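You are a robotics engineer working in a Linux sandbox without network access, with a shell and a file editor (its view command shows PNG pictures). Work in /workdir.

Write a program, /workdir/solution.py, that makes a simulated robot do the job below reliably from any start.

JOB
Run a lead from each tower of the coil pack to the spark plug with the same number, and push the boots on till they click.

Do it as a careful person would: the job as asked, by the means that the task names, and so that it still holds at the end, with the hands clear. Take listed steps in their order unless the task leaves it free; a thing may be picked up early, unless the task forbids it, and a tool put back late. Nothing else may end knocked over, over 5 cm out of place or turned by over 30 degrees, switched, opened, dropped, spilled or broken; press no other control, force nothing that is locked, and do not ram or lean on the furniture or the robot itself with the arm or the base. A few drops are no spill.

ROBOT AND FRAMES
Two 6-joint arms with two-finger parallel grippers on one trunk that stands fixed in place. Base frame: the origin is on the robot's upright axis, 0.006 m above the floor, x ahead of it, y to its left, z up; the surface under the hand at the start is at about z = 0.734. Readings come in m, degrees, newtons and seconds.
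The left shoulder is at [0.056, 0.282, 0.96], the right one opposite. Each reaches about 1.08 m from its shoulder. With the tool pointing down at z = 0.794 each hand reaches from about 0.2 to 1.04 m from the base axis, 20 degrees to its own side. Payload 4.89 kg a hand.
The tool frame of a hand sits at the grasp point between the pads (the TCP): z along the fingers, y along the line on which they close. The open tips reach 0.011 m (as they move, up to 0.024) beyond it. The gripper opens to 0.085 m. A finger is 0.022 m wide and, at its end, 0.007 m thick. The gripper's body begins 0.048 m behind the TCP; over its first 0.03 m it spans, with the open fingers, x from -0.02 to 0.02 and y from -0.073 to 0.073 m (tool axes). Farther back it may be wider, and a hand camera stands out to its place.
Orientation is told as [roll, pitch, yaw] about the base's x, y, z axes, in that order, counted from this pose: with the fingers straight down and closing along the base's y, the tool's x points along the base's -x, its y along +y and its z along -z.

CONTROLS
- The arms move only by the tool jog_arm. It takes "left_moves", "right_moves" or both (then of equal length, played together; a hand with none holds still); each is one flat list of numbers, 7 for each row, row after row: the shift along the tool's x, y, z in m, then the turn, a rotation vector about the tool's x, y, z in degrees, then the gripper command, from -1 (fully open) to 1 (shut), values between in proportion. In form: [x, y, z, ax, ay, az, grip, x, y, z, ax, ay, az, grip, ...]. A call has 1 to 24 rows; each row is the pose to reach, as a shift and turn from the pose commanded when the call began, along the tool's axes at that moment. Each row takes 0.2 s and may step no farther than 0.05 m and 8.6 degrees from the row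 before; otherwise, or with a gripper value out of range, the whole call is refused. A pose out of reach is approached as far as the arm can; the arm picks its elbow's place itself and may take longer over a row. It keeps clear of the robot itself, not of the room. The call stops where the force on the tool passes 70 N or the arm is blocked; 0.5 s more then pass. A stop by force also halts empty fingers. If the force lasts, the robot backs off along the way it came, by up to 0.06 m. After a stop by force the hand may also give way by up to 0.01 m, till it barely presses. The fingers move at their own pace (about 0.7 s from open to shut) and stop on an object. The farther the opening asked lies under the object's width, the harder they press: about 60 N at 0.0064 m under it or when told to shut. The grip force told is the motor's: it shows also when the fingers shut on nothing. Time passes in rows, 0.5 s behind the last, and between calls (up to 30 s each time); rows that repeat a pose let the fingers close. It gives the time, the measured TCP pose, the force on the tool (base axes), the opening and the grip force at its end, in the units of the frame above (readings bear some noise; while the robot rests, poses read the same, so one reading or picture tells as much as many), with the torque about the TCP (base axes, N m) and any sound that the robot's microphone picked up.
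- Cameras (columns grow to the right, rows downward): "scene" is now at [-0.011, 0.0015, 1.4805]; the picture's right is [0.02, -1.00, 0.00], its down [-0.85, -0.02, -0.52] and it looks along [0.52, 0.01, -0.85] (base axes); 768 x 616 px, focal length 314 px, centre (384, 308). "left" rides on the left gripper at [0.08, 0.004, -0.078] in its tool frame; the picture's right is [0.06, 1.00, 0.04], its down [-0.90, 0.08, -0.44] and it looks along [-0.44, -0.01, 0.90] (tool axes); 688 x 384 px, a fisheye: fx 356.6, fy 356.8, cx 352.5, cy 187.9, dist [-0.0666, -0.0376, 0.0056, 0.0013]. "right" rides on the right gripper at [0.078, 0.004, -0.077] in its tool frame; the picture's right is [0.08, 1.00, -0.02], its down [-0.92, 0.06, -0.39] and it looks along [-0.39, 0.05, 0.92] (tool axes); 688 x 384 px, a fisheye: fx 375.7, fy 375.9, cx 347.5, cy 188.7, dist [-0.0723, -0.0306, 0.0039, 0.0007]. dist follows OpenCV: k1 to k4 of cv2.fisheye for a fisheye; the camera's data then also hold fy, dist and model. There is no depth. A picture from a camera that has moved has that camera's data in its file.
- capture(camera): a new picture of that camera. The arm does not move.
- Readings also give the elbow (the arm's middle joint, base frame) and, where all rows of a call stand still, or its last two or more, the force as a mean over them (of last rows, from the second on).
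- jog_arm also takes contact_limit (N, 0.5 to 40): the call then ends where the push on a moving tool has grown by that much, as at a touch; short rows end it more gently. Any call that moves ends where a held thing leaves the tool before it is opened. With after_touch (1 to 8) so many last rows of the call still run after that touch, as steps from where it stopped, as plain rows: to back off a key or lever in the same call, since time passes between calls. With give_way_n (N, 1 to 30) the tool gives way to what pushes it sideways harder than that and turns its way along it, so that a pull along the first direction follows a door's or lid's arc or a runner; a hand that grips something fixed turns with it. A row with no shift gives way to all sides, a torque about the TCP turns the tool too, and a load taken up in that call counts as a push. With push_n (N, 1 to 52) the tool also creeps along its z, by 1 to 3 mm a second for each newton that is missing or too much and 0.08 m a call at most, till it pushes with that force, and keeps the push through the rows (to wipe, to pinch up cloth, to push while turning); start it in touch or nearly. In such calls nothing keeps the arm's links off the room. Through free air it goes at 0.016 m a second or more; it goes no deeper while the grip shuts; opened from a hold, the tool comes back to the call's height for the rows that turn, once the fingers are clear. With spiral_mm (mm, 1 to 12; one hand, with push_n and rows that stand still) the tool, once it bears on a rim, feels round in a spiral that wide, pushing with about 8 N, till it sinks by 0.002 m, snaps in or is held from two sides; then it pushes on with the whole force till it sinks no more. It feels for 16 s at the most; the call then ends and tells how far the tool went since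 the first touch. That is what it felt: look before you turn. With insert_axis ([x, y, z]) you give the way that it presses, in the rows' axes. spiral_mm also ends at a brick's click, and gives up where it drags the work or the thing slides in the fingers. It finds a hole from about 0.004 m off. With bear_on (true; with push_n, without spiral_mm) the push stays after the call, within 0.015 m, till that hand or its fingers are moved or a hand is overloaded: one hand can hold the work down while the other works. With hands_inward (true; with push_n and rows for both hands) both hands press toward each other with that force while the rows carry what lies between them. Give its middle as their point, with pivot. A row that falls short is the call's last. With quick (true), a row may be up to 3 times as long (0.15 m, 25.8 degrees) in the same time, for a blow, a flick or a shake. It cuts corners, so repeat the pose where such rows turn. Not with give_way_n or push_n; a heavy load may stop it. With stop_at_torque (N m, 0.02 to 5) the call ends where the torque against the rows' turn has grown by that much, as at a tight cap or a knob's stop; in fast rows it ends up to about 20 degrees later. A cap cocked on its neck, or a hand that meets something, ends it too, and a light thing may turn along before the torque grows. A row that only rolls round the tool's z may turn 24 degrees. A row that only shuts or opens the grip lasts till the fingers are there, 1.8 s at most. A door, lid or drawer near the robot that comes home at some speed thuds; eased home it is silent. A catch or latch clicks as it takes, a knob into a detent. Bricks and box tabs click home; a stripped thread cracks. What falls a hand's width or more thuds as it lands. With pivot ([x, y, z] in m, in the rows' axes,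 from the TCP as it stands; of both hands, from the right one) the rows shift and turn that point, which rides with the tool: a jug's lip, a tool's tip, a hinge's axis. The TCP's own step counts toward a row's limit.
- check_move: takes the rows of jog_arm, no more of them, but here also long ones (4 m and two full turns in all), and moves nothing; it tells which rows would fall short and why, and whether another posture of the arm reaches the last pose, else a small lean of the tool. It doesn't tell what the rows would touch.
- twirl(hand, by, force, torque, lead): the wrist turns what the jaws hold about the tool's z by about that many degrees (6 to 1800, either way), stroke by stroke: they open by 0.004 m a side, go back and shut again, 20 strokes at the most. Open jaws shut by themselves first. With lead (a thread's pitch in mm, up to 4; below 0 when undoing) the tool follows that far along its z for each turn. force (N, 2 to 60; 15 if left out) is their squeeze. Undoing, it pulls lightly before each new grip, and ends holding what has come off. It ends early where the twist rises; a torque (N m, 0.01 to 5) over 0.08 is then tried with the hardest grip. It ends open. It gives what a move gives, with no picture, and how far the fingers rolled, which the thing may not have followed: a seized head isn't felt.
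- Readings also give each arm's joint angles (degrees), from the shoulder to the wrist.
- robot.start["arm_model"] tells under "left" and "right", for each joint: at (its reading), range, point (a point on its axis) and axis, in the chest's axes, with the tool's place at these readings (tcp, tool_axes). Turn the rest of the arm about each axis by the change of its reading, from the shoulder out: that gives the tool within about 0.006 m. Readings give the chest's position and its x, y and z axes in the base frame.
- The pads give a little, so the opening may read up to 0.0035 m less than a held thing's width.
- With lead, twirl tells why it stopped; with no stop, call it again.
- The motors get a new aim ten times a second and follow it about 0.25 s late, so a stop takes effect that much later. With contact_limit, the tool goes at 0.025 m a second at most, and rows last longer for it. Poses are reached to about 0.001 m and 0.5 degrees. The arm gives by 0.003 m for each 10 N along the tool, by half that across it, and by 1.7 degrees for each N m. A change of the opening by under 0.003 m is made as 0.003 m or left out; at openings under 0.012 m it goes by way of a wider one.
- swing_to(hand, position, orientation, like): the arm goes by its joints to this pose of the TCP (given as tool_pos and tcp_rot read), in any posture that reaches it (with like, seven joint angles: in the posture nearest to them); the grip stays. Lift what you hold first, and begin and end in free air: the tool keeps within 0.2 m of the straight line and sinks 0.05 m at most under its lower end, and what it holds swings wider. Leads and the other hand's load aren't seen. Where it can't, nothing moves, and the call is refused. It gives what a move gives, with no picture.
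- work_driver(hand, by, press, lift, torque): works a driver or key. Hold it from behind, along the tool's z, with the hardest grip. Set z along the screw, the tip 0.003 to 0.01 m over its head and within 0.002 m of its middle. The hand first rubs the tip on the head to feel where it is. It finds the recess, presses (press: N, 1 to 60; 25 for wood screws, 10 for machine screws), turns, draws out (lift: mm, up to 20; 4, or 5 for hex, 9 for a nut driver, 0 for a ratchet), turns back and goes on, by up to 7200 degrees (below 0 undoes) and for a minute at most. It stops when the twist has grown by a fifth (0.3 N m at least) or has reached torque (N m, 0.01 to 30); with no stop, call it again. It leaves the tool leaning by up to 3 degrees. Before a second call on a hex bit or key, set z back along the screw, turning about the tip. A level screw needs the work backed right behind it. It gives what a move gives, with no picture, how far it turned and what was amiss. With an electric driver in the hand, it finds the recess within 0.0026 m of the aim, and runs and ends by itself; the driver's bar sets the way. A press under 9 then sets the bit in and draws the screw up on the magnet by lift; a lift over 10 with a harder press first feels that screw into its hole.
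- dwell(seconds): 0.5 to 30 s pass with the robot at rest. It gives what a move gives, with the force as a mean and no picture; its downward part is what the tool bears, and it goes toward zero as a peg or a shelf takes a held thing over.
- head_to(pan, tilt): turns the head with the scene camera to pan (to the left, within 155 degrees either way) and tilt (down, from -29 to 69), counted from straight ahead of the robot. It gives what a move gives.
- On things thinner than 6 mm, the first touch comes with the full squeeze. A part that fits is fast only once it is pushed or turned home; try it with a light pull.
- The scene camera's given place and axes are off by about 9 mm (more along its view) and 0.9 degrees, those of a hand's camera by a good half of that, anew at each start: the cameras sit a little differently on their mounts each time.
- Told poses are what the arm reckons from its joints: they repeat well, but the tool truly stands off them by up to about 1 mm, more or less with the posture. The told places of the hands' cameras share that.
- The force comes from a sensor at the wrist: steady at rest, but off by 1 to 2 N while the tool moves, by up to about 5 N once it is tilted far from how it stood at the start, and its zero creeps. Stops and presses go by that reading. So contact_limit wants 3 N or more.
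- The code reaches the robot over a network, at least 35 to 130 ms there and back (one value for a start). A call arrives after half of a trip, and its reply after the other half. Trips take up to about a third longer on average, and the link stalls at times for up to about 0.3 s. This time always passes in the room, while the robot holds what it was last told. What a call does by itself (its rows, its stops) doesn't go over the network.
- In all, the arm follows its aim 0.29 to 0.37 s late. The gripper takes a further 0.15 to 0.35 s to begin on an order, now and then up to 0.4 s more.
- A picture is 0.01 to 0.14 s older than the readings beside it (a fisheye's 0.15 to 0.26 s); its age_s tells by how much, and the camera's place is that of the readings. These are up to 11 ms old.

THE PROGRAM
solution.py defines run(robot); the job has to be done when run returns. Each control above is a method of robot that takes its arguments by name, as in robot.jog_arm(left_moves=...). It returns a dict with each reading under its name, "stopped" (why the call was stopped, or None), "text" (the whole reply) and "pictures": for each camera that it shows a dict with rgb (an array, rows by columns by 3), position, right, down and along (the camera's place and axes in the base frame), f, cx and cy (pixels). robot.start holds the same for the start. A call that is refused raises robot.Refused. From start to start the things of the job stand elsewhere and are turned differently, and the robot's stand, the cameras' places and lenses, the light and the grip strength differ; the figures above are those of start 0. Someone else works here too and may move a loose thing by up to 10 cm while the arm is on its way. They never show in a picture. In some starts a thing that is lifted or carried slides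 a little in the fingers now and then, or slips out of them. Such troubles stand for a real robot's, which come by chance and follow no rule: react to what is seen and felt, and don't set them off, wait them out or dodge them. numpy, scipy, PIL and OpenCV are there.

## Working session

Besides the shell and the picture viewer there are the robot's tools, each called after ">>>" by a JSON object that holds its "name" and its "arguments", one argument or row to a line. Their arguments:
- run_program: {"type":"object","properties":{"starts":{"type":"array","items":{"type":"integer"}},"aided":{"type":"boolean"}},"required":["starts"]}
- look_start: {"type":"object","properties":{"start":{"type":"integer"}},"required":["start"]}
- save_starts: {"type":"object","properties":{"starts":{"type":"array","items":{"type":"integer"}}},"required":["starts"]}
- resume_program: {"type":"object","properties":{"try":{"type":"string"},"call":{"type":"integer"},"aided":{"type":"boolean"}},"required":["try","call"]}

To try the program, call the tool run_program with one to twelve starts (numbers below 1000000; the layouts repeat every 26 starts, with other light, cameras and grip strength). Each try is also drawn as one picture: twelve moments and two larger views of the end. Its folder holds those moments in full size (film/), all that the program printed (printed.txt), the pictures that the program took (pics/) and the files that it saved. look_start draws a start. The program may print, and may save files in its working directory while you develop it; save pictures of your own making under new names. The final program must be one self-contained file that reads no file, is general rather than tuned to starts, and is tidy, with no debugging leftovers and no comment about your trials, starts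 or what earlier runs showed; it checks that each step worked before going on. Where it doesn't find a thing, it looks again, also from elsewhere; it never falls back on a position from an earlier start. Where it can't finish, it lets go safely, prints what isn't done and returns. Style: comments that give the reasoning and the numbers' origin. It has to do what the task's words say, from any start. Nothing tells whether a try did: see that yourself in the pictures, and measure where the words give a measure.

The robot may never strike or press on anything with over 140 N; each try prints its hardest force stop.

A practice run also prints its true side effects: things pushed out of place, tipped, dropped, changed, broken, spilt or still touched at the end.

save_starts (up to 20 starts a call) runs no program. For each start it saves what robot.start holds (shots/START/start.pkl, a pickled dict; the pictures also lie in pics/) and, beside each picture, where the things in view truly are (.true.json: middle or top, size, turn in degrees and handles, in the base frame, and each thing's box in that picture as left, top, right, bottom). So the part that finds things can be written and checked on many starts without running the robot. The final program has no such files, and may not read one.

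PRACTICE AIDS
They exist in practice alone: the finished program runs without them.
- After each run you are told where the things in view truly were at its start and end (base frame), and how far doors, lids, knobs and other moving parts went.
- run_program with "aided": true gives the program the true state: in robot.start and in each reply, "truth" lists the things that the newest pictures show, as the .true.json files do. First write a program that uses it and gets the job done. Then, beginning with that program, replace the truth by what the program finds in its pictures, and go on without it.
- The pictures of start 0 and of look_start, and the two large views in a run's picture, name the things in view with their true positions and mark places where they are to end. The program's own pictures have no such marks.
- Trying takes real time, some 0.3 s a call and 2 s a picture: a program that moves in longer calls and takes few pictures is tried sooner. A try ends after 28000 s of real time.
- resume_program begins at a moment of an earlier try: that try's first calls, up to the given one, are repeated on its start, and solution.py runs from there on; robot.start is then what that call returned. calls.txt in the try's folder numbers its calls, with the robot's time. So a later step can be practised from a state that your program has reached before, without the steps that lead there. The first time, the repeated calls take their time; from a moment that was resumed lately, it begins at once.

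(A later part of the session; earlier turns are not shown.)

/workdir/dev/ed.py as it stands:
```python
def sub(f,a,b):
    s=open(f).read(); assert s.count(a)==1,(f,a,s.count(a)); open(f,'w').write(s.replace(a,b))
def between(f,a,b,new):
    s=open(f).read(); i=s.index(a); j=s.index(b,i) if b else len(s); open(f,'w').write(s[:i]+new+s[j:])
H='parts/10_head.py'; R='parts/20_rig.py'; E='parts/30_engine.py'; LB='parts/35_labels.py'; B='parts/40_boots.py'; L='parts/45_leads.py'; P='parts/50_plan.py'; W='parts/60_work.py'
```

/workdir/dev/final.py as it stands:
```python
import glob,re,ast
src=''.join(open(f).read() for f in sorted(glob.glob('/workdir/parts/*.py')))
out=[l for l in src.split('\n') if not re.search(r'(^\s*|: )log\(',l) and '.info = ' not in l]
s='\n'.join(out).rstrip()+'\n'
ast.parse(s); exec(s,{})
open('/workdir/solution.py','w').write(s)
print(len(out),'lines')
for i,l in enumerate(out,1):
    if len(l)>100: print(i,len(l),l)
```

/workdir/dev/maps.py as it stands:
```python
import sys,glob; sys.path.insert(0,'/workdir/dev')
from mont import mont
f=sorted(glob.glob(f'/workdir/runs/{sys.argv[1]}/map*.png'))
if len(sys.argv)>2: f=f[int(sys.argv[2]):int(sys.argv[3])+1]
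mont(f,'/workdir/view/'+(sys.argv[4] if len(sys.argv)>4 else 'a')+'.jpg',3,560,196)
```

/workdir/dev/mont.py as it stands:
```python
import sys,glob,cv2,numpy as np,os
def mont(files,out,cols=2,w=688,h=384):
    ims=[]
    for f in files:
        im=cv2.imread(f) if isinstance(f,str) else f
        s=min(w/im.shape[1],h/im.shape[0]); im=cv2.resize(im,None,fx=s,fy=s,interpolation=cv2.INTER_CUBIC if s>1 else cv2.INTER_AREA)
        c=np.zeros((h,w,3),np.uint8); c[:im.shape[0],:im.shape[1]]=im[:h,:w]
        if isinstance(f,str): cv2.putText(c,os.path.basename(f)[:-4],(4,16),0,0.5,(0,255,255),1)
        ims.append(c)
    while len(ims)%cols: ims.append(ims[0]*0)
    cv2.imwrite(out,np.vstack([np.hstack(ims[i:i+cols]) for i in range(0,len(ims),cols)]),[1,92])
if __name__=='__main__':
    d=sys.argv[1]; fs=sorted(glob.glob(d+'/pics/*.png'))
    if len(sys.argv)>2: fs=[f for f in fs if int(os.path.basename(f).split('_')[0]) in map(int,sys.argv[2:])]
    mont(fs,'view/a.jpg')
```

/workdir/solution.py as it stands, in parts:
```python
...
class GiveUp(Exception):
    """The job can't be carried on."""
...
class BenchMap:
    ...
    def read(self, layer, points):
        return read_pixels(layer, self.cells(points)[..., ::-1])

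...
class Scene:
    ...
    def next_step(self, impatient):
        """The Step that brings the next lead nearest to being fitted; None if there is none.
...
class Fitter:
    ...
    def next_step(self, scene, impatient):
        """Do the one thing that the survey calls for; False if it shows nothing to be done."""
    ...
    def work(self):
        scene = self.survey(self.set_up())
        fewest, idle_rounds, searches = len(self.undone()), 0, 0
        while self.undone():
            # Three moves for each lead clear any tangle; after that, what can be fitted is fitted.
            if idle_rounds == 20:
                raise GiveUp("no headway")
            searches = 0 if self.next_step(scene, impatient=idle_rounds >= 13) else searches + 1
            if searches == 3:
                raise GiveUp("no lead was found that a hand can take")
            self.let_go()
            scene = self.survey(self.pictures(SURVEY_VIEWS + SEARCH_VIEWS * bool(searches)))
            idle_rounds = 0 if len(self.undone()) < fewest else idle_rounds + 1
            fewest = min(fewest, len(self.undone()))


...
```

```bash
cd /workdir && grep "step \|MISS\|CAUGHT\|REPLY\|widths\|FAILED" runs/036_start140/printed.txt | grep -v snap | head -34 | sed 's/array//g; s/the force on the tool changed by as much as was asked; the commanded pose now//' | cut -c1-230; python3 dev/maps.py 036_start140 0 11
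```

```text
  . step drag 0 [('r', ([-0.064, -0.213,  0.004]), -90, [], False)] [(([-0.17 , -0.213]), -90)] 90
  . REPLY 58.2 stopped in row 9 (right hand):  l [] [('right', ([-0.0639, -0.2136,  0.0309]), ([-0.3, -0.4,  1.2]), 0.0164)]
  . MOVE FAILED 58.2 [('right', ([-0.064 , -0.2135,  0.0245]), ([ 0.   , -0.   ,  0.006, -0.1  ,  0.1  ,  0.225]))]
  . MISS ['right']
  . step drag 0 [('l', ([-0.058, -0.076,  0.004]), 90, [-9, 0, 0], False)] [(([-0.173, -0.076]), 90)] 90
  . REPLY 92.9 stopped in row 11 (left hand):  l [] [('left', ([-0.0621, -0.0769,  0.0327]), ([-0.1,  0.2,  1. ]), 0.0161)]
  . MOVE FAILED 92.9 [('left', ([-0.0615, -0.0765,  0.026 ]), ([-0.   ,  0.   ,  0.007, -0.2  ,  0.049, -0.328]))]
  . MISS ['left']
  . step drag 0 [('r', ([-0.062, -0.234,  0.004]), 90, [-9, 10, 0], False)] [(([-0.174, -0.23 ]), 90)] 90
  . REPLY 128.0 stopped in row 11 (right hand):   [] [('right', ([-0.0666, -0.2291,  0.033 ]), ([0.8, 0.9, 1.2]), 0.0164)]
  . MOVE FAILED 128.0 [('right', ([-0.0659, -0.2301,  0.0275]), ([-0.   ,  0.   ,  0.006,  0.196, -0.194,  0.056]))]
  . MISS ['right']
  . step drag 0 [('r', ([-0.064, -0.19 ,  0.004]), -95, [9, 0, 0], False)] [(([-0.174, -0.19 ]), -95)] 90
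  . REPLY 163.2 stopped in row 11 (right hand):   [] [('right', ([-0.0686, -0.1899,  0.0324]), ([ 0.9, -0.3,  1.4]), 0.0164)]
  . MOVE FAILED 163.2 [('right', ([-0.0675, -0.1896,  0.026 ]), ([ 0.   ,  0.   ,  0.006,  0.1  , -0.278, -0.163]))]
  . MISS ['right']
  . step drag 0 [('l', ([-0.058, -0.151,  0.004]), -91, [9, 10, 0], False)] [(([-0.174, -0.155]), -91)] 90
  . widths [0.0052] [([ 0.2955, -0.568 , -0.9   ])]
  . REPLY 210.7 stopped in row 9 (left hand):  li [] [('left', ([-0.1737, -0.1556,  0.0405]), ([-0.6, -0.5,  1.9]), 0.0052)]
  . MOVE FAILED 210.7 [('left', ([-0.1738, -0.1554,  0.029 ]), ([-0.002, -0.002,  0.011,  0.   ,  0.   ,  0.   ]))]
  . step hoist 2 [('r', ([-0.178, -0.49 ,  0.009]), -81, [], True)] [(([-0.119, -0.639]), -86)] 90
  . widths [0.0179] [([-0.4893, -0.413 ,  0.6   ])]
  . step carry 2 [('l', ([-0.189, -0.303,  0.004]), 99, [], False), ('r', ([-0.121, -0.642,  0.01 ]), -76, [], True)] [(([-0.231,  0.139]), 81), (([-0.255, -0.206]), -95)] 86
  . widths [0.006, 0.0185] [([ 0.5293,  0.0993, -1.7   ]), ([-0.0593,  0.2156,  0.3   ])]
  . step carry 2 [('l', ([-0.176,  0.227,  0.004]), 94, [], False), ('r', ([-0.177, -0.262,  0.011]), -95, [], True)] [(([-0.103,  0.092]), 81), (([-0.138, -0.396]), -94)] 86
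  . widths [0.006, 0.0185] [([ 0.0799, -0.6274, -1.1   ]), ([0.5487, 0.1974, 0.3   ])]
  . REPLY 404.6 stopped in row 13 (right hand):   [] [('left', ([-0.1767,  0.2243,  0.0768]), ([-0.5, -7. , -3.4]), 0.006), ('right', ([-0.1776, -0.2572,  0.0766]), ([ 0.8,  6.9, -3.9]), 0.0185)]
  . MOVE FAILED 404.6 [('left', ([-0.1761,  0.227 ,  0.117 ]), ([-0.002, -0.001, -0.04 ,  0.001, -0.4  , -0.1  ])), ('right', ([-0.1767, -0.2627,  0.117 ]), ([-0.005,  0.001, -0.04 , -0.3  , -0.401,  0.199]))]
  . CAUGHT
  . step fit 2 [('l', ([-0.176,  0.274,  0.011]), 91, [], True), ('r', ([-0.176, -0.262,  0.011]), -93, [], True)]
  . widths [0.0187, 0.0185] [([ 0.04  , -0.3137, -0.1   ]), ([ 0.1768, -0.1369,  0.6   ])]
  . step hoist 0 [('r', ([-0.283, -0.469,  0.009]), -104, [], True)] [(([-0.252, -0.411]), -94)] 82
  . widths [0.0185] [([ 0.3331,  0.1381, -0.2   ])]
  . step hoist 2 [('r', ([-0.251, -0.411,  0.009]), -96, [], True)] [(([-0.063, -0.487]), -78)] 98
```

View /workdir/view/a.jpg

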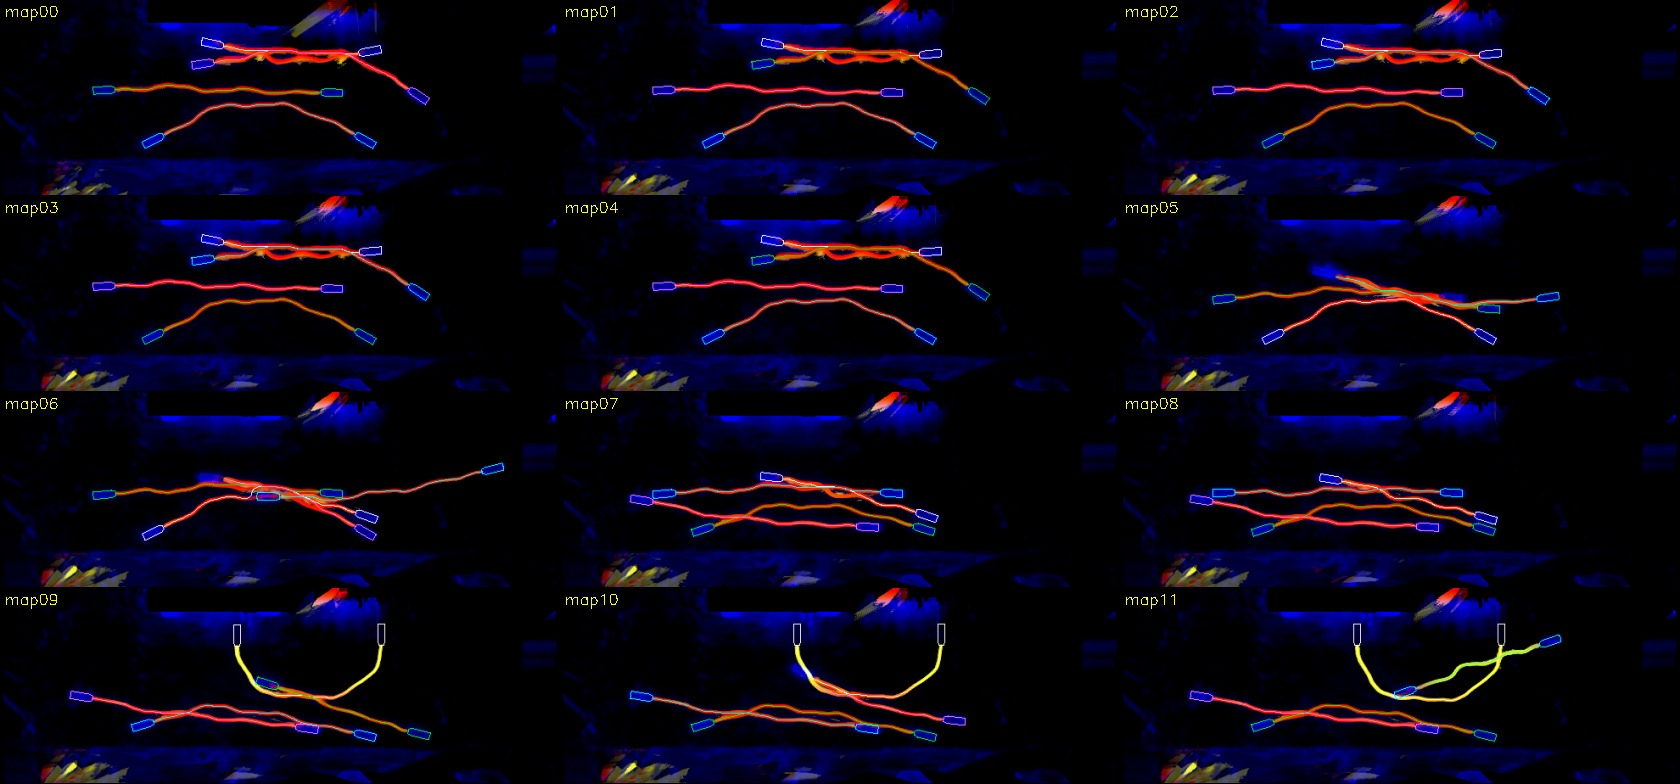

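```bash
cd /workdir && python3 - <<'E'
exec(open('dev/ed.py').read())
sub(W,'''            # Three moves for each lead clear any tangle; after that, what can be fitted is fitted.
            if idle_rounds == 20:
                raise GiveUp("no headway")
            searches = 0 if self.next_step(scene, impatient=idle_rounds >= 13) else searches + 1
''','''            if idle_rounds == 28:
                raise GiveUp("no headway")
            # Four moves a lead are allowed for clearing a tangle; then what can be fitted is fitted.
            searches = 0 if self.next_step(scene, impatient=idle_rounds >= 16) else searches + 1
''')
sub(W,"are allowed for clearing a tangle; then what can be fitted is fitted.","are allowed to clear a tangle; then what can be fitted is fitted.")
E
python3 dev/final.py; cp -r parts cache/parts_v8
python3 - <<'E'
import ast,re,collections
s=open('/workdir/solution.py').read(); t=ast.parse(s)
names=collections.Counter(re.findall(r'[A-Za-z_]\w*',s))
for n in ast.walk(t):
    if isinstance(n,(ast.FunctionDef,ast.ClassDef)) and names[n.name]<2: print('unused def',n.name)
    if isinstance(n,ast.FunctionDef):
        st={x.id for x in ast.walk(n) if isinstance(x,ast.Name) and isinstance(x.ctx,ast.Store)}|{a.arg for a in n.args.args}
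        ld={x.id for x in ast.walk(n) if isinstance(x,ast.Name) and isinstance(x.ctx,ast.Load)}
        if st-ld-{'_','self'}: print(n.name,'unused',st-ld-{'_','self'})
    if isinstance(n,(ast.Import,ast.ImportFrom)):
        for a in n.names:
            if names[a.asname or a.name]<2: print('import',a.name)
at=collections.defaultdict(set)
for n in ast.walk(t):
    if isinstance(n,ast.Attribute): at[type(n.ctx).__name__].add(n.attr)
print('attrs never read',at['Store']-at['Load'])
print('globals once',[x.id for n in t.body if isinstance(n,ast.Assign) for x in ast.walk(n.targets[0]) if isinstance(x,ast.Name) and names[x.id]<2])
E
grep -n "log(\|open(\|pickle\|\.info\|truth\|start [0-9]\|trial\|print(" solution.py
```

```text
1879 lines
attrs never read set()
globals once []
386:    return np.log(cv2.GaussianBlur(rgb.astype(np.float32), (0, 0), blur) + 12)
1432:            print(f"{POST_NAME[hand]}s from left to right: {numbers}")
1708:            print("these two boots are not on one lead")
1711:        print("putting the lead down to take it anew")
1736:            print("a boot has slid in the fingers")
1804:                print(f"{POST_NAME[hand]} {number}: click heard; holds at a pull of {pull:.0f} N")
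1872:        print("done: all four leads are clicked on at both ends")
1874:        print(f"not finished ({reason}); no boot is fast on: {', '.join(fitter.undone())}")
```

>>> {"name": "run_program", "arguments": {
  "starts": [151,153,200,207,214,221,228,235]
}}

```text
start 151: the program ran to its end; ended at 682 s after 511 calls; force stops 0; side effects: none; picture: runs/037_start151/film.png
truly, at the start (base frame, m): plug lead middle [0.479, 0.09, 0.74]; lead boot middle [0.489, 0.35, 0.745], turned 20.0 degrees; lead boot middle [0.408, -0.166, 0.745], turned -18.0 degrees; plug lead middle [0.377, -0.01, 0.74]; lead boot middle [0.482, 0.235, 0.745], turned -27.0 degrees; lead boot middle [0.308, -0.266, 0.745], turned 170.0 degrees; plug lead middle [0.606, -0.013, 0.74]; lead boot middle [0.604, 0.25, 0.745], turned -172.0 degrees; lead boot middle [0.535, -0.266, 0.745], turned -27.0 degrees; plug lead middle [0.501, -0.111, 0.74]; lead boot middle [0.581, 0.056, 0.745], turned -33.0 degrees; lead boot middle [0.466, -0.292, 0.745], turned 176.0 degrees; lead chart middle [0.797, -0.438, 0.871], turned -107.0 degrees
truly, at the end (base frame, m): plug lead middle [0.503, -0.049, 0.78]; lead boot middle [0.641, 0.113, 0.795], turned -102.0 degrees; lead boot middle [0.556, -0.256, 0.795], turned 87.0 degrees; plug lead middle [0.519, 0.028, 0.785]; lead boot middle [0.659, 0.191, 0.795], turned -23.0 degrees; lead boot middle [0.574, -0.178, 0.795], turned -140.0 degrees; plug lead middle [0.477, -0.106, 0.771]; lead boot middle [0.623, 0.036, 0.795], turned 3.0 degrees; lead boot middle [0.547, -0.295, 0.795], turned 161.0 degrees; plug lead middle [0.494, -0.111, 0.784]; lead boot middle [0.605, -0.042, 0.795], turned -44.0 degrees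; lead boot middle [0.565, -0.218, 0.795], turned -125.0 degrees
plugs from left to right: [1, 2, 3, 4]
towers from left to right: [1, 4, 2, 3]
plug 3: click heard; holds at a pull of 6 N
tower 3: click heard; holds at a pull of 3 N
plug 4: click heard; holds at a pull of 3 N
tower 4: click heard; holds at a pull of 6 N
plug 2: click heard; holds at a pull of 7 N
tower 2: click heard; holds at a pull of 6 N
plug 1: click heard; holds at a pull of 5 N
tower 1: click heard; holds at a pull of 5 N
done: all four leads are clicked on at both ends

start 153: the program ran to its end; ended at 825 s after 609 calls; force stops 0; side effects: none; picture: runs/037_start153/film.png
truly, at the start (base frame, m): plug lead middle [0.336, -0.061, 0.741]; lead boot middle [0.336, 0.204, 0.745], turned 179.0 degrees; lead boot middle [0.32, -0.326, 0.745], turned -4.0 degrees; plug lead middle [0.491, -0.13, 0.741]; lead boot middle [0.435, 0.128, 0.745], turned -170.0 degrees; lead boot middle [0.496, -0.391, 0.745], turned -11.0 degrees; plug lead middle [0.375, 0.034, 0.745]; lead boot middle [0.443, 0.262, 0.745], turned -152.0 degrees; lead boot middle [0.338, -0.223, 0.746], turned -2.0 degrees; plug lead middle [0.459, -0.138, 0.741]; lead boot middle [0.499, 0.037, 0.746], turned 179.0 degrees; lead boot middle [0.414, -0.316, 0.745], turned -15.0 degrees; lead chart middle [0.78, -0.402, 0.863], turned -102.0 degrees
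truly, at the end (base frame, m): plug lead middle [0.453, -0.09, 0.783]; lead boot middle [0.586, 0.078, 0.796], turned -68.0 degrees; lead boot middle [0.512, -0.294, 0.796], turned -157.0 degrees; plug lead middle [0.43, -0.146, 0.775]; lead boot middle [0.57, 0.0, 0.796], turned 66.0 degrees; lead boot middle [0.504, -0.333, 0.796], turned 73.0 degrees; plug lead middle [0.486, 0.0, 0.788]; lead boot middle [0.602, 0.156, 0.796], turned 79.0 degrees; lead boot middle [0.528, -0.216, 0.796], turned 78.0 degrees; plug lead middle [0.449, -0.151, 0.781]; lead boot middle [0.555, -0.079, 0.796], turned -34.0 degrees; lead boot middle [0.52, -0.255, 0.796], turned 81.0 degrees
plugs from left to right: [1, 2, 3, 4]
towers from left to right: [1, 4, 2, 3]
plug 3: click heard; holds at a pull of 4 N
tower 3: click heard; holds at a pull of 4 N
plug 4: click heard; holds at a pull of 3 N
tower 4: click heard; holds at a pull of 5 N
plug 2: click heard; holds at a pull of 4 N
tower 2: click heard; holds at a pull of 6 N
plug 1: click heard; holds at a pull of 4 N
tower 1: click heard; holds at a pull of 6 N
done: all four leads are clicked on at both ends

start 200: the program ran to its end; ended at 664 s after 497 calls; force stops 0; side effects: none; picture: runs/037_start200/film.png
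truly, at the start (base frame, m): plug lead middle [0.388, -0.039, 0.74]; lead boot middle [0.443, 0.22, 0.744], turned 158.0 degrees; lead boot middle [0.377, -0.303, 0.744], turned -176.0 degrees; plug lead middle [0.446, -0.151, 0.74]; lead boot middle [0.473, 0.114, 0.744], turned 175.0 degrees; lead boot middle [0.403, -0.413, 0.744], turned -13.0 degrees; plug lead middle [0.542, -0.279, 0.74]; lead boot middle [0.495, -0.028, 0.744], turned -155.0 degrees; lead boot middle [0.475, -0.528, 0.744], turned -30.0 degrees; plug lead middle [0.612, -0.105, 0.741]; lead boot middle [0.616, 0.082, 0.745], turned 159.0 degrees; lead boot middle [0.634, -0.291, 0.745], turned 18.0 degrees; lead chart middle [0.828, -0.538, 0.868], turned -91.0 degrees
truly, at the end (base frame, m): plug lead middle [0.486, -0.213, 0.788]; lead boot middle [0.607, -0.036, 0.795], turned -168.0 degrees; lead boot middle [0.562, -0.413, 0.795], turned -57.0 degrees; plug lead middle [0.467, -0.272, 0.775]; lead boot middle [0.598, -0.115, 0.795], turned 80.0 degrees; lead boot middle [0.557, -0.452, 0.795], turned -40.0 degrees; plug lead middle [0.495, -0.133, 0.783]; lead boot middle [0.617, 0.043, 0.795], turned 82.0 degrees; lead boot middle [0.571, -0.333, 0.795], turned 96.0 degrees; plug lead middle [0.483, -0.277, 0.782]; lead boot middle [0.588, -0.195, 0.795], turned 76.0 degrees; lead boot middle [0.567, -0.373, 0.795], turned 84.0 degrees
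plugs from left to right: [1, 2, 3, 4]
towers from left to right: [1, 4, 2, 3]
plug 4: click heard; holds at a pull of 7 N
tower 4: click heard; holds at a pull of 6 N
plug 3: click heard; holds at a pull of 4 N
tower 3: click heard; holds at a pull of 5 N
plug 1: click heard; holds at a pull of 4 N
tower 1: click heard; holds at a pull of 6 N
plug 2: click heard; holds at a pull of 4 N
tower 2: click heard; holds at a pull of 3 N
done: all four leads are clicked on at both ends

start 207: the program ran to its end; ended at 512 s after 427 calls; force stops 0; side effects: none; picture: runs/037_start207/film.png
truly, at the start (base frame, m): plug lead middle [0.569, -0.18, 0.752]; lead boot middle [0.45, 0.057, 0.756], turned -161.0 degrees; lead boot middle [0.732, -0.388, 0.756], turned -135.0 degrees; plug lead middle [0.706, -0.185, 0.752]; lead boot middle [0.551, 0.032, 0.756], turned -146.0 degrees; lead boot middle [0.856, -0.405, 0.756], turned 33.0 degrees; plug lead middle [0.573, -0.042, 0.752]; lead boot middle [0.419, 0.173, 0.756], turned 29.0 degrees; lead boot middle [0.716, -0.266, 0.756], turned 30.0 degrees; plug lead middle [0.646, -0.023, 0.752]; lead boot middle [0.516, 0.111, 0.756], turned -140.0 degrees; lead boot middle [0.771, -0.163, 0.756], turned 50.0 degrees
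truly, at the end (base frame, m): plug lead middle [0.658, -0.051, 0.795]; lead boot middle [0.637, 0.163, 0.806], turned 38.0 degrees; lead boot middle [0.844, -0.155, 0.807], turned -93.0 degrees; plug lead middle [0.702, -0.117, 0.79]; lead boot middle [0.681, 0.096, 0.806], turned 49.0 degrees; lead boot middle [0.888, -0.222, 0.806], turned 175.0 degrees; plug lead middle [0.727, -0.174, 0.783]; lead boot middle [0.724, 0.029, 0.807], turned -52.0 degrees; lead boot middle [0.91, -0.255, 0.806], turned 163.0 degrees; plug lead middle [0.742, -0.17, 0.795]; lead boot middle [0.768, -0.038, 0.806], turned 109.0 degrees; lead boot middle [0.866, -0.189, 0.806], turned 141.0 degrees
plugs from left to right: [1, 2, 3, 4]
towers from left to right: [1, 4, 2, 3]
plug 4: click heard; holds at a pull of 4 N
tower 4: click heard; holds at a pull of 4 N
plug 3: click heard; holds at a pull of 5 N
tower 3: click heard; holds at a pull of 6 N
plug 2: click heard; holds at a pull of 4 N
tower 2: click heard; holds at a pull of 6 N
plug 1: click heard; holds at a pull of 4 N
tower 1: click heard; holds at a pull of 7 N
done: all four leads are clicked on at both ends

start 214: the program ran to its end; ended at 781 s after 566 calls; force stops 0; side effects: none; picture: runs/037_start214/film.png
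truly, at the start (base frame, m): plug lead middle [0.49, 0.15, 0.751]; lead boot middle [0.417, 0.403, 0.752], turned -148.0 degrees; lead boot middle [0.595, -0.093, 0.751], turned 26.0 degrees; plug lead middle [0.513, -0.008, 0.75]; lead boot middle [0.528, 0.257, 0.751], turned 179.0 degrees; lead boot middle [0.506, -0.273, 0.751], turned 0.0 degrees; plug lead middle [0.497, 0.032, 0.75]; lead boot middle [0.411, 0.279, 0.752], turned -165.0 degrees; lead boot middle [0.539, -0.213, 0.751], turned -31.0 degrees; plug lead middle [0.482, -0.212, 0.748]; lead boot middle [0.475, -0.397, 0.752], turned 9.0 degrees; lead boot middle [0.493, -0.027, 0.751], turned -4.0 degrees; lead chart middle [0.806, -0.293, 0.879], turned -99.0 degrees
truly, at the end (base frame, m): plug lead middle [0.45, 0.059, 0.79]; lead boot middle [0.544, 0.249, 0.803], turned -111.0 degrees; lead boot middle [0.552, -0.13, 0.803], turned -84.0 degrees; plug lead middle [0.452, -0.022, 0.79]; lead boot middle [0.546, 0.169, 0.802], turned 90.0 degrees; lead boot middle [0.553, -0.21, 0.803], turned 90.0 degrees; plug lead middle [0.448, -0.086, 0.776]; lead boot middle [0.548, 0.09, 0.802], turned 90.0 degrees; lead boot middle [0.554, -0.25, 0.802], turned 93.0 degrees; plug lead middle [0.459, -0.084, 0.796]; lead boot middle [0.553, -0.17, 0.803], turned 103.0 degrees; lead boot middle [0.549, 0.009, 0.802], turned 115.0 degrees
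plugs from left to right: [1, 2, 3, 4]
towers from left to right: [1, 4, 2, 3]
plug 3: click heard; holds at a pull of 5 N
tower 3: click heard; holds at a pull of 5 N
plug 1: click heard; holds at a pull of 3 N
tower 1: click heard; holds at a pull of 4 N
plug 2: click heard; holds at a pull of 3 N
tower 2: click heard; holds at a pull of 5 N
plug 4: click heard; holds at a pull of 6 N
tower 4: click heard; holds at a pull of 6 N
done: all four leads are clicked on at both ends

start 221: the program ran to its end; ended at 612 s after 476 calls; force stops 0; side effects: none; picture: runs/037_start221/film.png
truly, at the start (base frame, m): plug lead middle [0.379, -0.011, 0.753]; lead boot middle [0.488, 0.227, 0.757], turned -36.0 degrees; lead boot middle [0.358, -0.27, 0.757], turned -167.0 degrees; plug lead middle [0.477, -0.213, 0.753]; lead boot middle [0.481, 0.054, 0.757], turned 179.0 degrees; lead boot middle [0.473, -0.48, 0.757], turned 0.0 degrees; plug lead middle [0.624, -0.019, 0.753]; lead boot middle [0.681, 0.242, 0.757], turned 159.0 degrees; lead boot middle [0.586, -0.283, 0.757], turned -5.0 degrees; plug lead middle [0.54, -0.155, 0.753]; lead boot middle [0.538, 0.031, 0.757], turned 3.0 degrees; lead boot middle [0.543, -0.342, 0.757], turned 177.0 degrees; lead chart middle [0.814, -0.476, 0.881], turned -113.0 degrees
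truly, at the end (base frame, m): plug lead middle [0.497, -0.175, 0.783]; lead boot middle [0.628, -0.02, 0.808], turned -66.0 degrees; lead boot middle [0.584, -0.357, 0.808], turned -134.0 degrees; plug lead middle [0.525, -0.038, 0.792]; lead boot middle [0.648, 0.138, 0.808], turned 16.0 degrees; lead boot middle [0.599, -0.238, 0.808], turned 114.0 degrees; plug lead middle [0.514, -0.118, 0.795]; lead boot middle [0.638, 0.059, 0.808], turned 70.0 degrees; lead boot middle [0.589, -0.317, 0.808], turned 103.0 degrees; plug lead middle [0.513, -0.177, 0.8]; lead boot middle [0.617, -0.1, 0.808], turned -56.0 degrees; lead boot middle [0.594, -0.278, 0.808], turned 106.0 degrees
plugs from left to right: [1, 2, 3, 4]
towers from left to right: [1, 4, 2, 3]
plug 3: click heard; holds at a pull of 4 N
tower 3: click heard; holds at a pull of 4 N
plug 1: click heard; holds at a pull of 5 N
tower 1: click heard; holds at a pull of 5 N
plug 4: click heard; holds at a pull of 4 N
tower 4: click heard; holds at a pull of 6 N
plug 2: click heard; holds at a pull of 3 N
tower 2: click heard; holds at a pull of 4 N
done: all four leads are clicked on at both ends

start 228: the program ran to its end; ended at 614 s after 469 calls; force stops 0; side effects: none; picture: runs/037_start228/film.png
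truly, at the start (base frame, m): plug lead middle [0.424, 0.003, 0.752]; lead boot middle [0.358, 0.26, 0.757], turned -161.0 degrees; lead boot middle [0.457, -0.26, 0.757], turned 3.0 degrees; plug lead middle [0.468, 0.036, 0.752]; lead boot middle [0.4, 0.293, 0.757], turned -165.0 degrees; lead boot middle [0.538, -0.22, 0.757], turned 14.0 degrees; plug lead middle [0.595, -0.007, 0.752]; lead boot middle [0.508, 0.244, 0.757], turned -161.0 degrees; lead boot middle [0.681, -0.259, 0.757], turned 17.0 degrees; plug lead middle [0.493, 0.021, 0.752]; lead boot middle [0.444, 0.199, 0.757], turned 11.0 degrees; lead boot middle [0.573, -0.146, 0.757], turned 34.0 degrees; lead chart middle [0.984, -0.309, 0.89], turned -75.0 degrees
truly, at the end (base frame, m): plug lead middle [0.552, -0.005, 0.797]; lead boot middle [0.611, 0.202, 0.807], turned 67.0 degrees; lead boot middle [0.686, -0.17, 0.807], turned 112.0 degrees; plug lead middle [0.568, -0.082, 0.791]; lead boot middle [0.626, 0.123, 0.807], turned -48.0 degrees; lead boot middle [0.701, -0.249, 0.807], turned -155.0 degrees; plug lead middle [0.57, -0.145, 0.783]; lead boot middle [0.642, 0.045, 0.807], turned -64.0 degrees; lead boot middle [0.71, -0.288, 0.807], turned -81.0 degrees; plug lead middle [0.586, -0.141, 0.796]; lead boot middle [0.658, -0.034, 0.807], turned 2.0 degrees; lead boot middle [0.694, -0.21, 0.807], turned 112.0 degrees
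plugs from left to right: [1, 2, 3, 4]
towers from left to right: [1, 4, 2, 3]
plug 4: click heard; holds at a pull of 6 N
tower 4: click heard; holds at a pull of 3 N
plug 3: click heard; holds at a pull of 3 N
tower 3: click heard; holds at a pull of 6 N
plug 2: click heard; holds at a pull of 3 N
tower 2: click heard; holds at a pull of 4 N
plug 1: click heard; holds at a pull of 5 N
tower 1: click heard; holds at a pull of 3 N
done: all four leads are clicked on at both ends

start 235: the program ran to its end; ended at 554 s after 458 calls; force stops 0; side effects: none; picture: runs/037_start235/film.png
truly, at the start (base frame, m): plug lead middle [0.345, 0.027, 0.753]; lead boot middle [0.423, 0.277, 0.757], turned 153.0 degrees; lead boot middle [0.337, -0.233, 0.757], turned -170.0 degrees; plug lead middle [0.399, -0.1, 0.753]; lead boot middle [0.474, 0.155, 0.757], turned 161.0 degrees; lead boot middle [0.352, -0.359, 0.757], turned 175.0 degrees; plug lead middle [0.579, -0.007, 0.753]; lead boot middle [0.572, 0.257, 0.757], turned -172.0 degrees; lead boot middle [0.557, -0.27, 0.757], turned 172.0 degrees; plug lead middle [0.515, -0.175, 0.753]; lead boot middle [0.542, 0.008, 0.757], turned -12.0 degrees; lead boot middle [0.509, -0.359, 0.757], turned -179.0 degrees; lead chart middle [0.77, -0.395, 0.89], turned -112.0 degrees
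truly, at the end (base frame, m): plug lead middle [0.484, -0.053, 0.799]; lead boot middle [0.615, 0.116, 0.808], turned 85.0 degrees; lead boot middle [0.544, -0.257, 0.808], turned -126.0 degrees; plug lead middle [0.5, 0.026, 0.796]; lead boot middle [0.63, 0.194, 0.808], turned 30.0 degrees; lead boot middle [0.559, -0.178, 0.808], turned 80.0 degrees; plug lead middle [0.462, -0.111, 0.787]; lead boot middle [0.6, 0.038, 0.808], turned 35.0 degrees; lead boot middle [0.537, -0.296, 0.808], turned 83.0 degrees; plug lead middle [0.479, -0.114, 0.794]; lead boot middle [0.585, -0.041, 0.808], turned -51.0 degrees; lead boot middle [0.552, -0.218, 0.808], turned -111.0 degrees
plugs from left to right: [1, 2, 3, 4]
towers from left to right: [1, 4, 2, 3]
plug 4: click heard; holds at a pull of 3 N
tower 4: click heard; holds at a pull of 3 N
plug 3: click heard; holds at a pull of 3 N
tower 3: click heard; holds at a pull of 6 N
plug 1: click heard; holds at a pull of 8 N
tower 1: click heard; holds at a pull of 3 N
plug 2: click heard; holds at a pull of 3 N
tower 2: click heard; holds at a pull of 5 N
done: all four leads are clicked on at both ends
```

```bash
cd /workdir && for r in runs/037*; do echo "$r: $(grep -c 'click heard' $r/printed.txt) clicks; $(grep -v 'click heard\|from left' $r/printed.txt | tr '\n' ';' | cut -c1-300)"; done
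```

```text
runs/037_start151: 8 clicks; done: all four leads are clicked on at both ends;
runs/037_start153: 8 clicks; done: all four leads are clicked on at both ends;
runs/037_start200: 8 clicks; done: all four leads are clicked on at both ends;
runs/037_start207: 8 clicks; done: all four leads are clicked on at both ends;
runs/037_start214: 8 clicks; done: all four leads are clicked on at both ends;
runs/037_start221: 8 clicks; done: all four leads are clicked on at both ends;
runs/037_start228: 8 clicks; done: all four leads are clicked on at both ends;
runs/037_start235: 8 clicks; done: all four leads are clicked on at both ends;
```

>>> {"name": "run_program", "arguments": {
  "starts": [1000,2002,3000,4000,5000,5999,7008,9000]
}}

```text
start 1000: the program ran to its end; ended at 793 s after 597 calls; force stops 0; side effects: none; picture: runs/038_start1000/film.png
truly, at the start (base frame, m): plug lead middle [0.39, 0.021, 0.743]; lead boot middle [0.465, 0.274, 0.747], turned -21.0 degrees; lead boot middle [0.362, -0.242, 0.747], turned 177.0 degrees; plug lead middle [0.499, -0.174, 0.745]; lead boot middle [0.616, 0.062, 0.747], turned -34.0 degrees; lead boot middle [0.435, -0.429, 0.747], turned 176.0 degrees; plug lead middle [0.521, 0.054, 0.745]; lead boot middle [0.524, 0.32, 0.747], turned 174.0 degrees; lead boot middle [0.537, -0.211, 0.749], turned -34.0 degrees; plug lead middle [0.578, -0.011, 0.748]; lead boot middle [0.592, 0.171, 0.747], turned -7.0 degrees; lead boot middle [0.609, -0.193, 0.747], turned -172.0 degrees; lead chart middle [0.828, -0.37, 0.879], turned -96.0 degrees
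truly, at the end (base frame, m): plug lead middle [0.503, -0.012, 0.782]; lead boot middle [0.624, 0.163, 0.798], turned -91.0 degrees; lead boot middle [0.573, -0.213, 0.798], turned -119.0 degrees; plug lead middle [0.472, -0.147, 0.778]; lead boot middle [0.603, 0.005, 0.798], turned 83.0 degrees; lead boot middle [0.557, -0.332, 0.798], turned 81.0 degrees; plug lead middle [0.489, -0.09, 0.788]; lead boot middle [0.613, 0.084, 0.798], turned -97.0 degrees; lead boot middle [0.562, -0.292, 0.798], turned -99.0 degrees; plug lead middle [0.489, -0.147, 0.794]; lead boot middle [0.592, -0.075, 0.798], turned -98.0 degrees; lead boot middle [0.568, -0.253, 0.798], turned -99.0 degrees
plugs from left to right: [1, 2, 3, 4]
towers from left to right: [1, 4, 2, 3]
plug 3: click heard; holds at a pull of 3 N
tower 3: click heard; holds at a pull of 4 N
plug 1: click heard; holds at a pull of 4 N
tower 1: click heard; holds at a pull of 5 N
plug 2: click heard; holds at a pull of 6 N
tower 2: click heard; holds at a pull of 3 N
plug 4: click heard; holds at a pull of 3 N
tower 4: click heard; holds at a pull of 5 N
done: all four leads are clicked on at both ends

start 2002: the simulator could not run this start; take another

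start 3000: the program ran to its end; ended at 685 s after 555 calls; force stops 0; side effects: none; picture: runs/038_start3000/film.png
truly, at the start (base frame, m): plug lead middle [0.443, 0.116, 0.747]; lead boot middle [0.358, 0.365, 0.752], turned -155.0 degrees; lead boot middle [0.457, -0.145, 0.752], turned -7.0 degrees; plug lead middle [0.611, 0.004, 0.747]; lead boot middle [0.547, 0.258, 0.752], turned -158.0 degrees; lead boot middle [0.599, -0.257, 0.752], turned -12.0 degrees; plug lead middle [0.495, 0.214, 0.747]; lead boot middle [0.443, 0.475, 0.752], turned -167.0 degrees; lead boot middle [0.542, -0.049, 0.752], turned 176.0 degrees; plug lead middle [0.609, 0.06, 0.75]; lead boot middle [0.597, 0.246, 0.752], turned -5.0 degrees; lead boot middle [0.642, -0.123, 0.752], turned -165.0 degrees
truly, at the end (base frame, m): plug lead middle [0.53, 0.06, 0.791]; lead boot middle [0.589, 0.266, 0.802], turned -12.0 degrees; lead boot middle [0.663, -0.106, 0.802], turned 114.0 degrees; plug lead middle [0.515, 0.138, 0.788]; lead boot middle [0.574, 0.344, 0.802], turned 99.0 degrees; lead boot middle [0.648, -0.028, 0.802], turned 106.0 degrees; plug lead middle [0.53, -0.002, 0.779]; lead boot middle [0.605, 0.187, 0.802], turned 48.0 degrees; lead boot middle [0.671, -0.146, 0.802], turned -96.0 degrees; plug lead middle [0.546, 0.003, 0.796]; lead boot middle [0.62, 0.109, 0.802], turned -81.0 degrees; lead boot middle [0.656, -0.068, 0.803], turned 69.0 degrees
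plugs from left to right: [1, 2, 3, 4]
towers from left to right: [1, 4, 2, 3]
plug 3: click heard; holds at a pull of 4 N
tower 3: click heard; holds at a pull of 4 N
plug 1: click heard; holds at a pull of 4 N
tower 1: click heard; holds at a pull of 4 N
plug 2: click heard; holds at a pull of 3 N
tower 2: click heard; holds at a pull of 3 N
plug 4: click heard; holds at a pull of 3 N
tower 4: click heard; holds at a pull of 3 N
done: all four leads are clicked on at both ends

start 4000: the program ran to its end; ended at 714 s after 525 calls; force stops 0; side effects: none; picture: runs/038_start4000/film.png
truly, at the start (base frame, m): plug lead middle [0.292, 0.181, 0.752]; lead boot middle [0.314, 0.44, 0.756], turned -16.0 degrees; lead boot middle [0.36, -0.069, 0.756], turned -152.0 degrees; plug lead middle [0.397, 0.026, 0.752]; lead boot middle [0.361, 0.289, 0.756], turned -168.0 degrees; lead boot middle [0.398, -0.239, 0.756], turned -4.0 degrees; plug lead middle [0.453, 0.025, 0.752]; lead boot middle [0.431, 0.288, 0.756], turned 6.0 degrees; lead boot middle [0.536, -0.225, 0.756], turned -156.0 degrees; plug lead middle [0.414, 0.193, 0.756]; lead boot middle [0.387, 0.375, 0.756], turned -10.0 degrees; lead boot middle [0.457, 0.011, 0.758], turned -145.0 degrees
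truly, at the end (base frame, m): plug lead middle [0.463, 0.015, 0.795]; lead boot middle [0.546, 0.212, 0.807], turned 141.0 degrees; lead boot middle [0.575, -0.166, 0.807], turned -57.0 degrees; plug lead middle [0.458, 0.095, 0.787]; lead boot middle [0.541, 0.292, 0.807], turned -62.0 degrees; lead boot middle [0.569, -0.086, 0.807], turned -158.0 degrees; plug lead middle [0.458, -0.046, 0.778]; lead boot middle [0.553, 0.133, 0.807], turned 44.0 degrees; lead boot middle [0.578, -0.206, 0.807], turned -111.0 degrees; plug lead middle [0.475, -0.047, 0.791]; lead boot middle [0.558, 0.053, 0.807], turned -166.0 degrees; lead boot middle [0.572, -0.126, 0.807], turned -73.0 degrees
plugs from left to right: [1, 2, 3, 4]
towers from left to right: [1, 4, 2, 3]
plug 3: click heard; holds at a pull of 4 N
tower 3: click heard; holds at a pull of 6 N
plug 1: click heard; holds at a pull of 3 N
tower 1: click heard; holds at a pull of 3 N
plug 4: click heard; holds at a pull of 5 N
tower 4: click heard; holds at a pull of 3 N
plug 2: click heard; holds at a pull of 3 N
tower 2: click heard; holds at a pull of 6 N
done: all four leads are clicked on at both ends

start 5000: the program ran to its end; ended at 824 s after 588 calls; force stops 0; side effects: none; picture: runs/038_start5000/film.png
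truly, at the start (base frame, m): plug lead middle [0.484, -0.043, 0.753]; lead boot middle [0.517, 0.212, 0.752], turned -24.0 degrees; lead boot middle [0.555, -0.29, 0.753], turned -142.0 degrees; plug lead middle [0.48, -0.114, 0.748]; lead boot middle [0.371, 0.124, 0.752], turned -147.0 degrees; lead boot middle [0.524, -0.373, 0.752], turned 1.0 degrees; plug lead middle [0.509, -0.14, 0.748]; lead boot middle [0.429, 0.112, 0.752], turned -157.0 degrees; lead boot middle [0.557, -0.399, 0.752], turned 10.0 degrees; plug lead middle [0.594, -0.039, 0.748]; lead boot middle [0.572, 0.146, 0.752], turned 12.0 degrees; lead boot middle [0.629, -0.221, 0.752], turned 18.0 degrees
truly, at the end (base frame, m): plug lead middle [0.511, -0.067, 0.798]; lead boot middle [0.579, 0.136, 0.803], turned 113.0 degrees; lead boot middle [0.641, -0.239, 0.803], turned -79.0 degrees; plug lead middle [0.5, 0.01, 0.791]; lead boot middle [0.565, 0.214, 0.803], turned 93.0 degrees; lead boot middle [0.628, -0.16, 0.803], turned 56.0 degrees; plug lead middle [0.512, -0.128, 0.782]; lead boot middle [0.592, 0.057, 0.803], turned -6.0 degrees; lead boot middle [0.648, -0.278, 0.803], turned 70.0 degrees; plug lead middle [0.529, -0.127, 0.79]; lead boot middle [0.605, -0.022, 0.803], turned -77.0 degrees; lead boot middle [0.635, -0.199, 0.803], turned 144.0 degrees
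plugs from left to right: [1, 2, 3, 4]
towers from left to right: [1, 4, 2, 3]
plug 4: click heard; holds at a pull of 6 N
tower 4: click heard; holds at a pull of 4 N
plug 3: click heard; holds at a pull of 6 N
tower 3: click heard; holds at a pull of 3 N
plug 1: click heard; holds at a pull of 3 N
tower 1: click heard; holds at a pull of 3 N
plug 2: click heard; holds at a pull of 6 N
tower 2: click heard; holds at a pull of 3 N
done: all four leads are clicked on at both ends

start 5999: the program ran to its end; ended at 1348 s after 921 calls; force stops 0; side effects: wj lead3 a on the floor; wj lead3 b is still touched; picture: runs/038_start5999/film.png
truly, at the start (base frame, m): plug lead middle [0.425, 0.044, 0.753]; lead boot middle [0.395, 0.305, 0.757], turned -157.0 degrees; lead boot middle [0.401, -0.221, 0.757], turned -9.0 degrees; plug lead middle [0.496, -0.04, 0.755]; lead boot middle [0.516, 0.224, 0.758], turned -146.0 degrees; lead boot middle [0.438, -0.276, 0.757], turned -71.0 degrees; plug lead middle [0.483, 0.076, 0.757]; lead boot middle [0.461, 0.342, 0.757], turned -177.0 degrees; lead boot middle [0.514, -0.189, 0.758], turned -18.0 degrees; plug lead middle [0.472, 0.032, 0.756]; lead boot middle [0.366, 0.18, 0.758], turned 37.0 degrees; lead boot middle [0.556, -0.127, 0.757], turned -147.0 degrees; lead chart middle [0.917, -0.267, 0.874], turned -81.0 degrees
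truly, at the end (base frame, m): plug lead middle [0.516, -0.062, 0.791]; lead boot middle [0.595, 0.137, 0.808], turned -65.0 degrees; lead boot middle [0.631, -0.241, 0.808], turned 128.0 degrees; plug lead middle [0.515, -0.132, 0.785]; lead boot middle [0.602, 0.058, 0.807], turned 92.0 degrees; lead boot middle [0.635, -0.28, 0.808], turned 91.0 degrees; plug lead middle [0.233, 0.01, 0.086]; lead boot middle [0.403, 0.145, 0.017], turned -30.0 degrees; lead boot middle [0.048, 0.087, 0.15], turned 26.0 degrees; plug lead middle [0.525, -0.119, 0.81]; lead boot middle [0.61, -0.022, 0.808], turned 95.0 degrees; lead boot middle [0.627, -0.201, 0.808], turned 96.0 degrees; lead chart middle [0.917, -0.267, 0.874], turned -81.0 degrees
plugs from left to right: [1, 2, 3, 4]
towers from left to right: [1, 4, 2, 3]
plug 4: click heard; holds at a pull of 4 N
tower 4: click heard; holds at a pull of 3 N
plug 3: click heard; holds at a pull of 4 N
tower 3: click heard; holds at a pull of 6 N
plug 2: click heard; holds at a pull of 3 N
tower 2: click heard; holds at a pull of 4 N
not finished (no lead was found that a hand can take); no boot is fast on: plug 1, tower 1

start 7008: the program ran to its end; ended at 915 s after 683 calls; force stops 0; side effects: none; picture: runs/038_start7008/film.png
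truly, at the start (base frame, m): plug lead middle [0.599, 0.097, 0.745]; lead boot middle [0.633, 0.361, 0.75], turned 172.0 degrees; lead boot middle [0.565, -0.168, 0.75], turned -5.0 degrees; plug lead middle [0.628, -0.033, 0.745]; lead boot middle [0.649, 0.232, 0.75], turned 174.0 degrees; lead boot middle [0.593, -0.297, 0.75], turned 161.0 degrees; plug lead middle [0.71, -0.008, 0.745]; lead boot middle [0.729, 0.254, 0.75], turned -175.0 degrees; lead boot middle [0.626, -0.258, 0.75], turned -25.0 degrees; plug lead middle [0.801, -0.046, 0.745]; lead boot middle [0.828, 0.139, 0.75], turned 3.0 degrees; lead boot middle [0.768, -0.23, 0.75], turned 4.0 degrees
truly, at the end (base frame, m): plug lead middle [0.698, -0.134, 0.777]; lead boot middle [0.818, 0.03, 0.8], turned 66.0 degrees; lead boot middle [0.797, -0.309, 0.8], turned 101.0 degrees; plug lead middle [0.713, -0.074, 0.786]; lead boot middle [0.823, 0.11, 0.8], turned 122.0 degrees; lead boot middle [0.799, -0.269, 0.8], turned 94.0 degrees; plug lead middle [0.715, 0.007, 0.797]; lead boot middle [0.828, 0.19, 0.8], turned -93.0 degrees; lead boot middle [0.804, -0.189, 0.801], turned -95.0 degrees; plug lead middle [0.714, -0.132, 0.795]; lead boot middle [0.813, -0.05, 0.8], turned 88.0 degrees; lead boot middle [0.802, -0.229, 0.8], turned 85.0 degrees
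plugs from left to right: [1, 2, 3, 4]
towers from left to right: [1, 4, 2, 3]
plug 3: click heard; holds at a pull of 4 N
tower 3: click heard; holds at a pull of 5 N
plug 4: click heard; holds at a pull of 3 N
tower 4: click heard; holds at a pull of 3 N
plug 2: click heard; holds at a pull of 3 N
tower 2: click heard; holds at a pull of 6 N
plug 1: click heard; holds at a pull of 3 N
tower 1: click heard; holds at a pull of 3 N
done: all four leads are clicked on at both ends

start 9000: the program ran to its end; ended at 603 s after 496 calls; force stops 0; side effects: none; picture: runs/038_start9000/film.png
truly, at the start (base frame, m): plug lead middle [0.497, 0.115, 0.749]; lead boot middle [0.565, 0.363, 0.75], turned 162.0 degrees; lead boot middle [0.378, -0.114, 0.752], turned -111.0 degrees; plug lead middle [0.451, -0.037, 0.746]; lead boot middle [0.499, 0.224, 0.75], turned 170.0 degrees; lead boot middle [0.402, -0.297, 0.75], turned -9.0 degrees; plug lead middle [0.506, -0.112, 0.746]; lead boot middle [0.617, 0.118, 0.75], turned -39.0 degrees; lead boot middle [0.509, -0.364, 0.75], turned -165.0 degrees; plug lead middle [0.644, -0.224, 0.746]; lead boot middle [0.646, -0.041, 0.75], turned -175.0 degrees; lead boot middle [0.601, -0.403, 0.75], turned -20.0 degrees
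truly, at the end (base frame, m): plug lead middle [0.536, -0.001, 0.79]; lead boot middle [0.656, 0.176, 0.801], turned 63.0 degrees; lead boot middle [0.606, -0.2, 0.801], turned 88.0 degrees; plug lead middle [0.523, -0.078, 0.793]; lead boot middle [0.646, 0.097, 0.802], turned 98.0 degrees; lead boot middle [0.595, -0.279, 0.801], turned -99.0 degrees; plug lead middle [0.504, -0.139, 0.78]; lead boot middle [0.635, 0.018, 0.802], turned 129.0 degrees; lead boot middle [0.59, -0.319, 0.801], turned 108.0 degrees; plug lead middle [0.522, -0.14, 0.788]; lead boot middle [0.624, -0.062, 0.801], turned -94.0 degrees; lead boot middle [0.6, -0.24, 0.801], turned -115.0 degrees
plugs from left to right: [1, 2, 3, 4]
towers from left to right: [1, 4, 2, 3]
plug 4: click heard; holds at a pull of 3 N
tower 4: click heard; holds at a pull of 5 N
plug 3: click heard; holds at a pull of 3 N
tower 3: click heard; holds at a pull of 4 N
plug 1: click heard; holds at a pull of 6 N
tower 1: click heard; holds at a pull of 4 N
plug 2: click heard; holds at a pull of 3 N
tower 2: click heard; holds at a pull of 4 N
done: all four leads are clicked on at both ends
```

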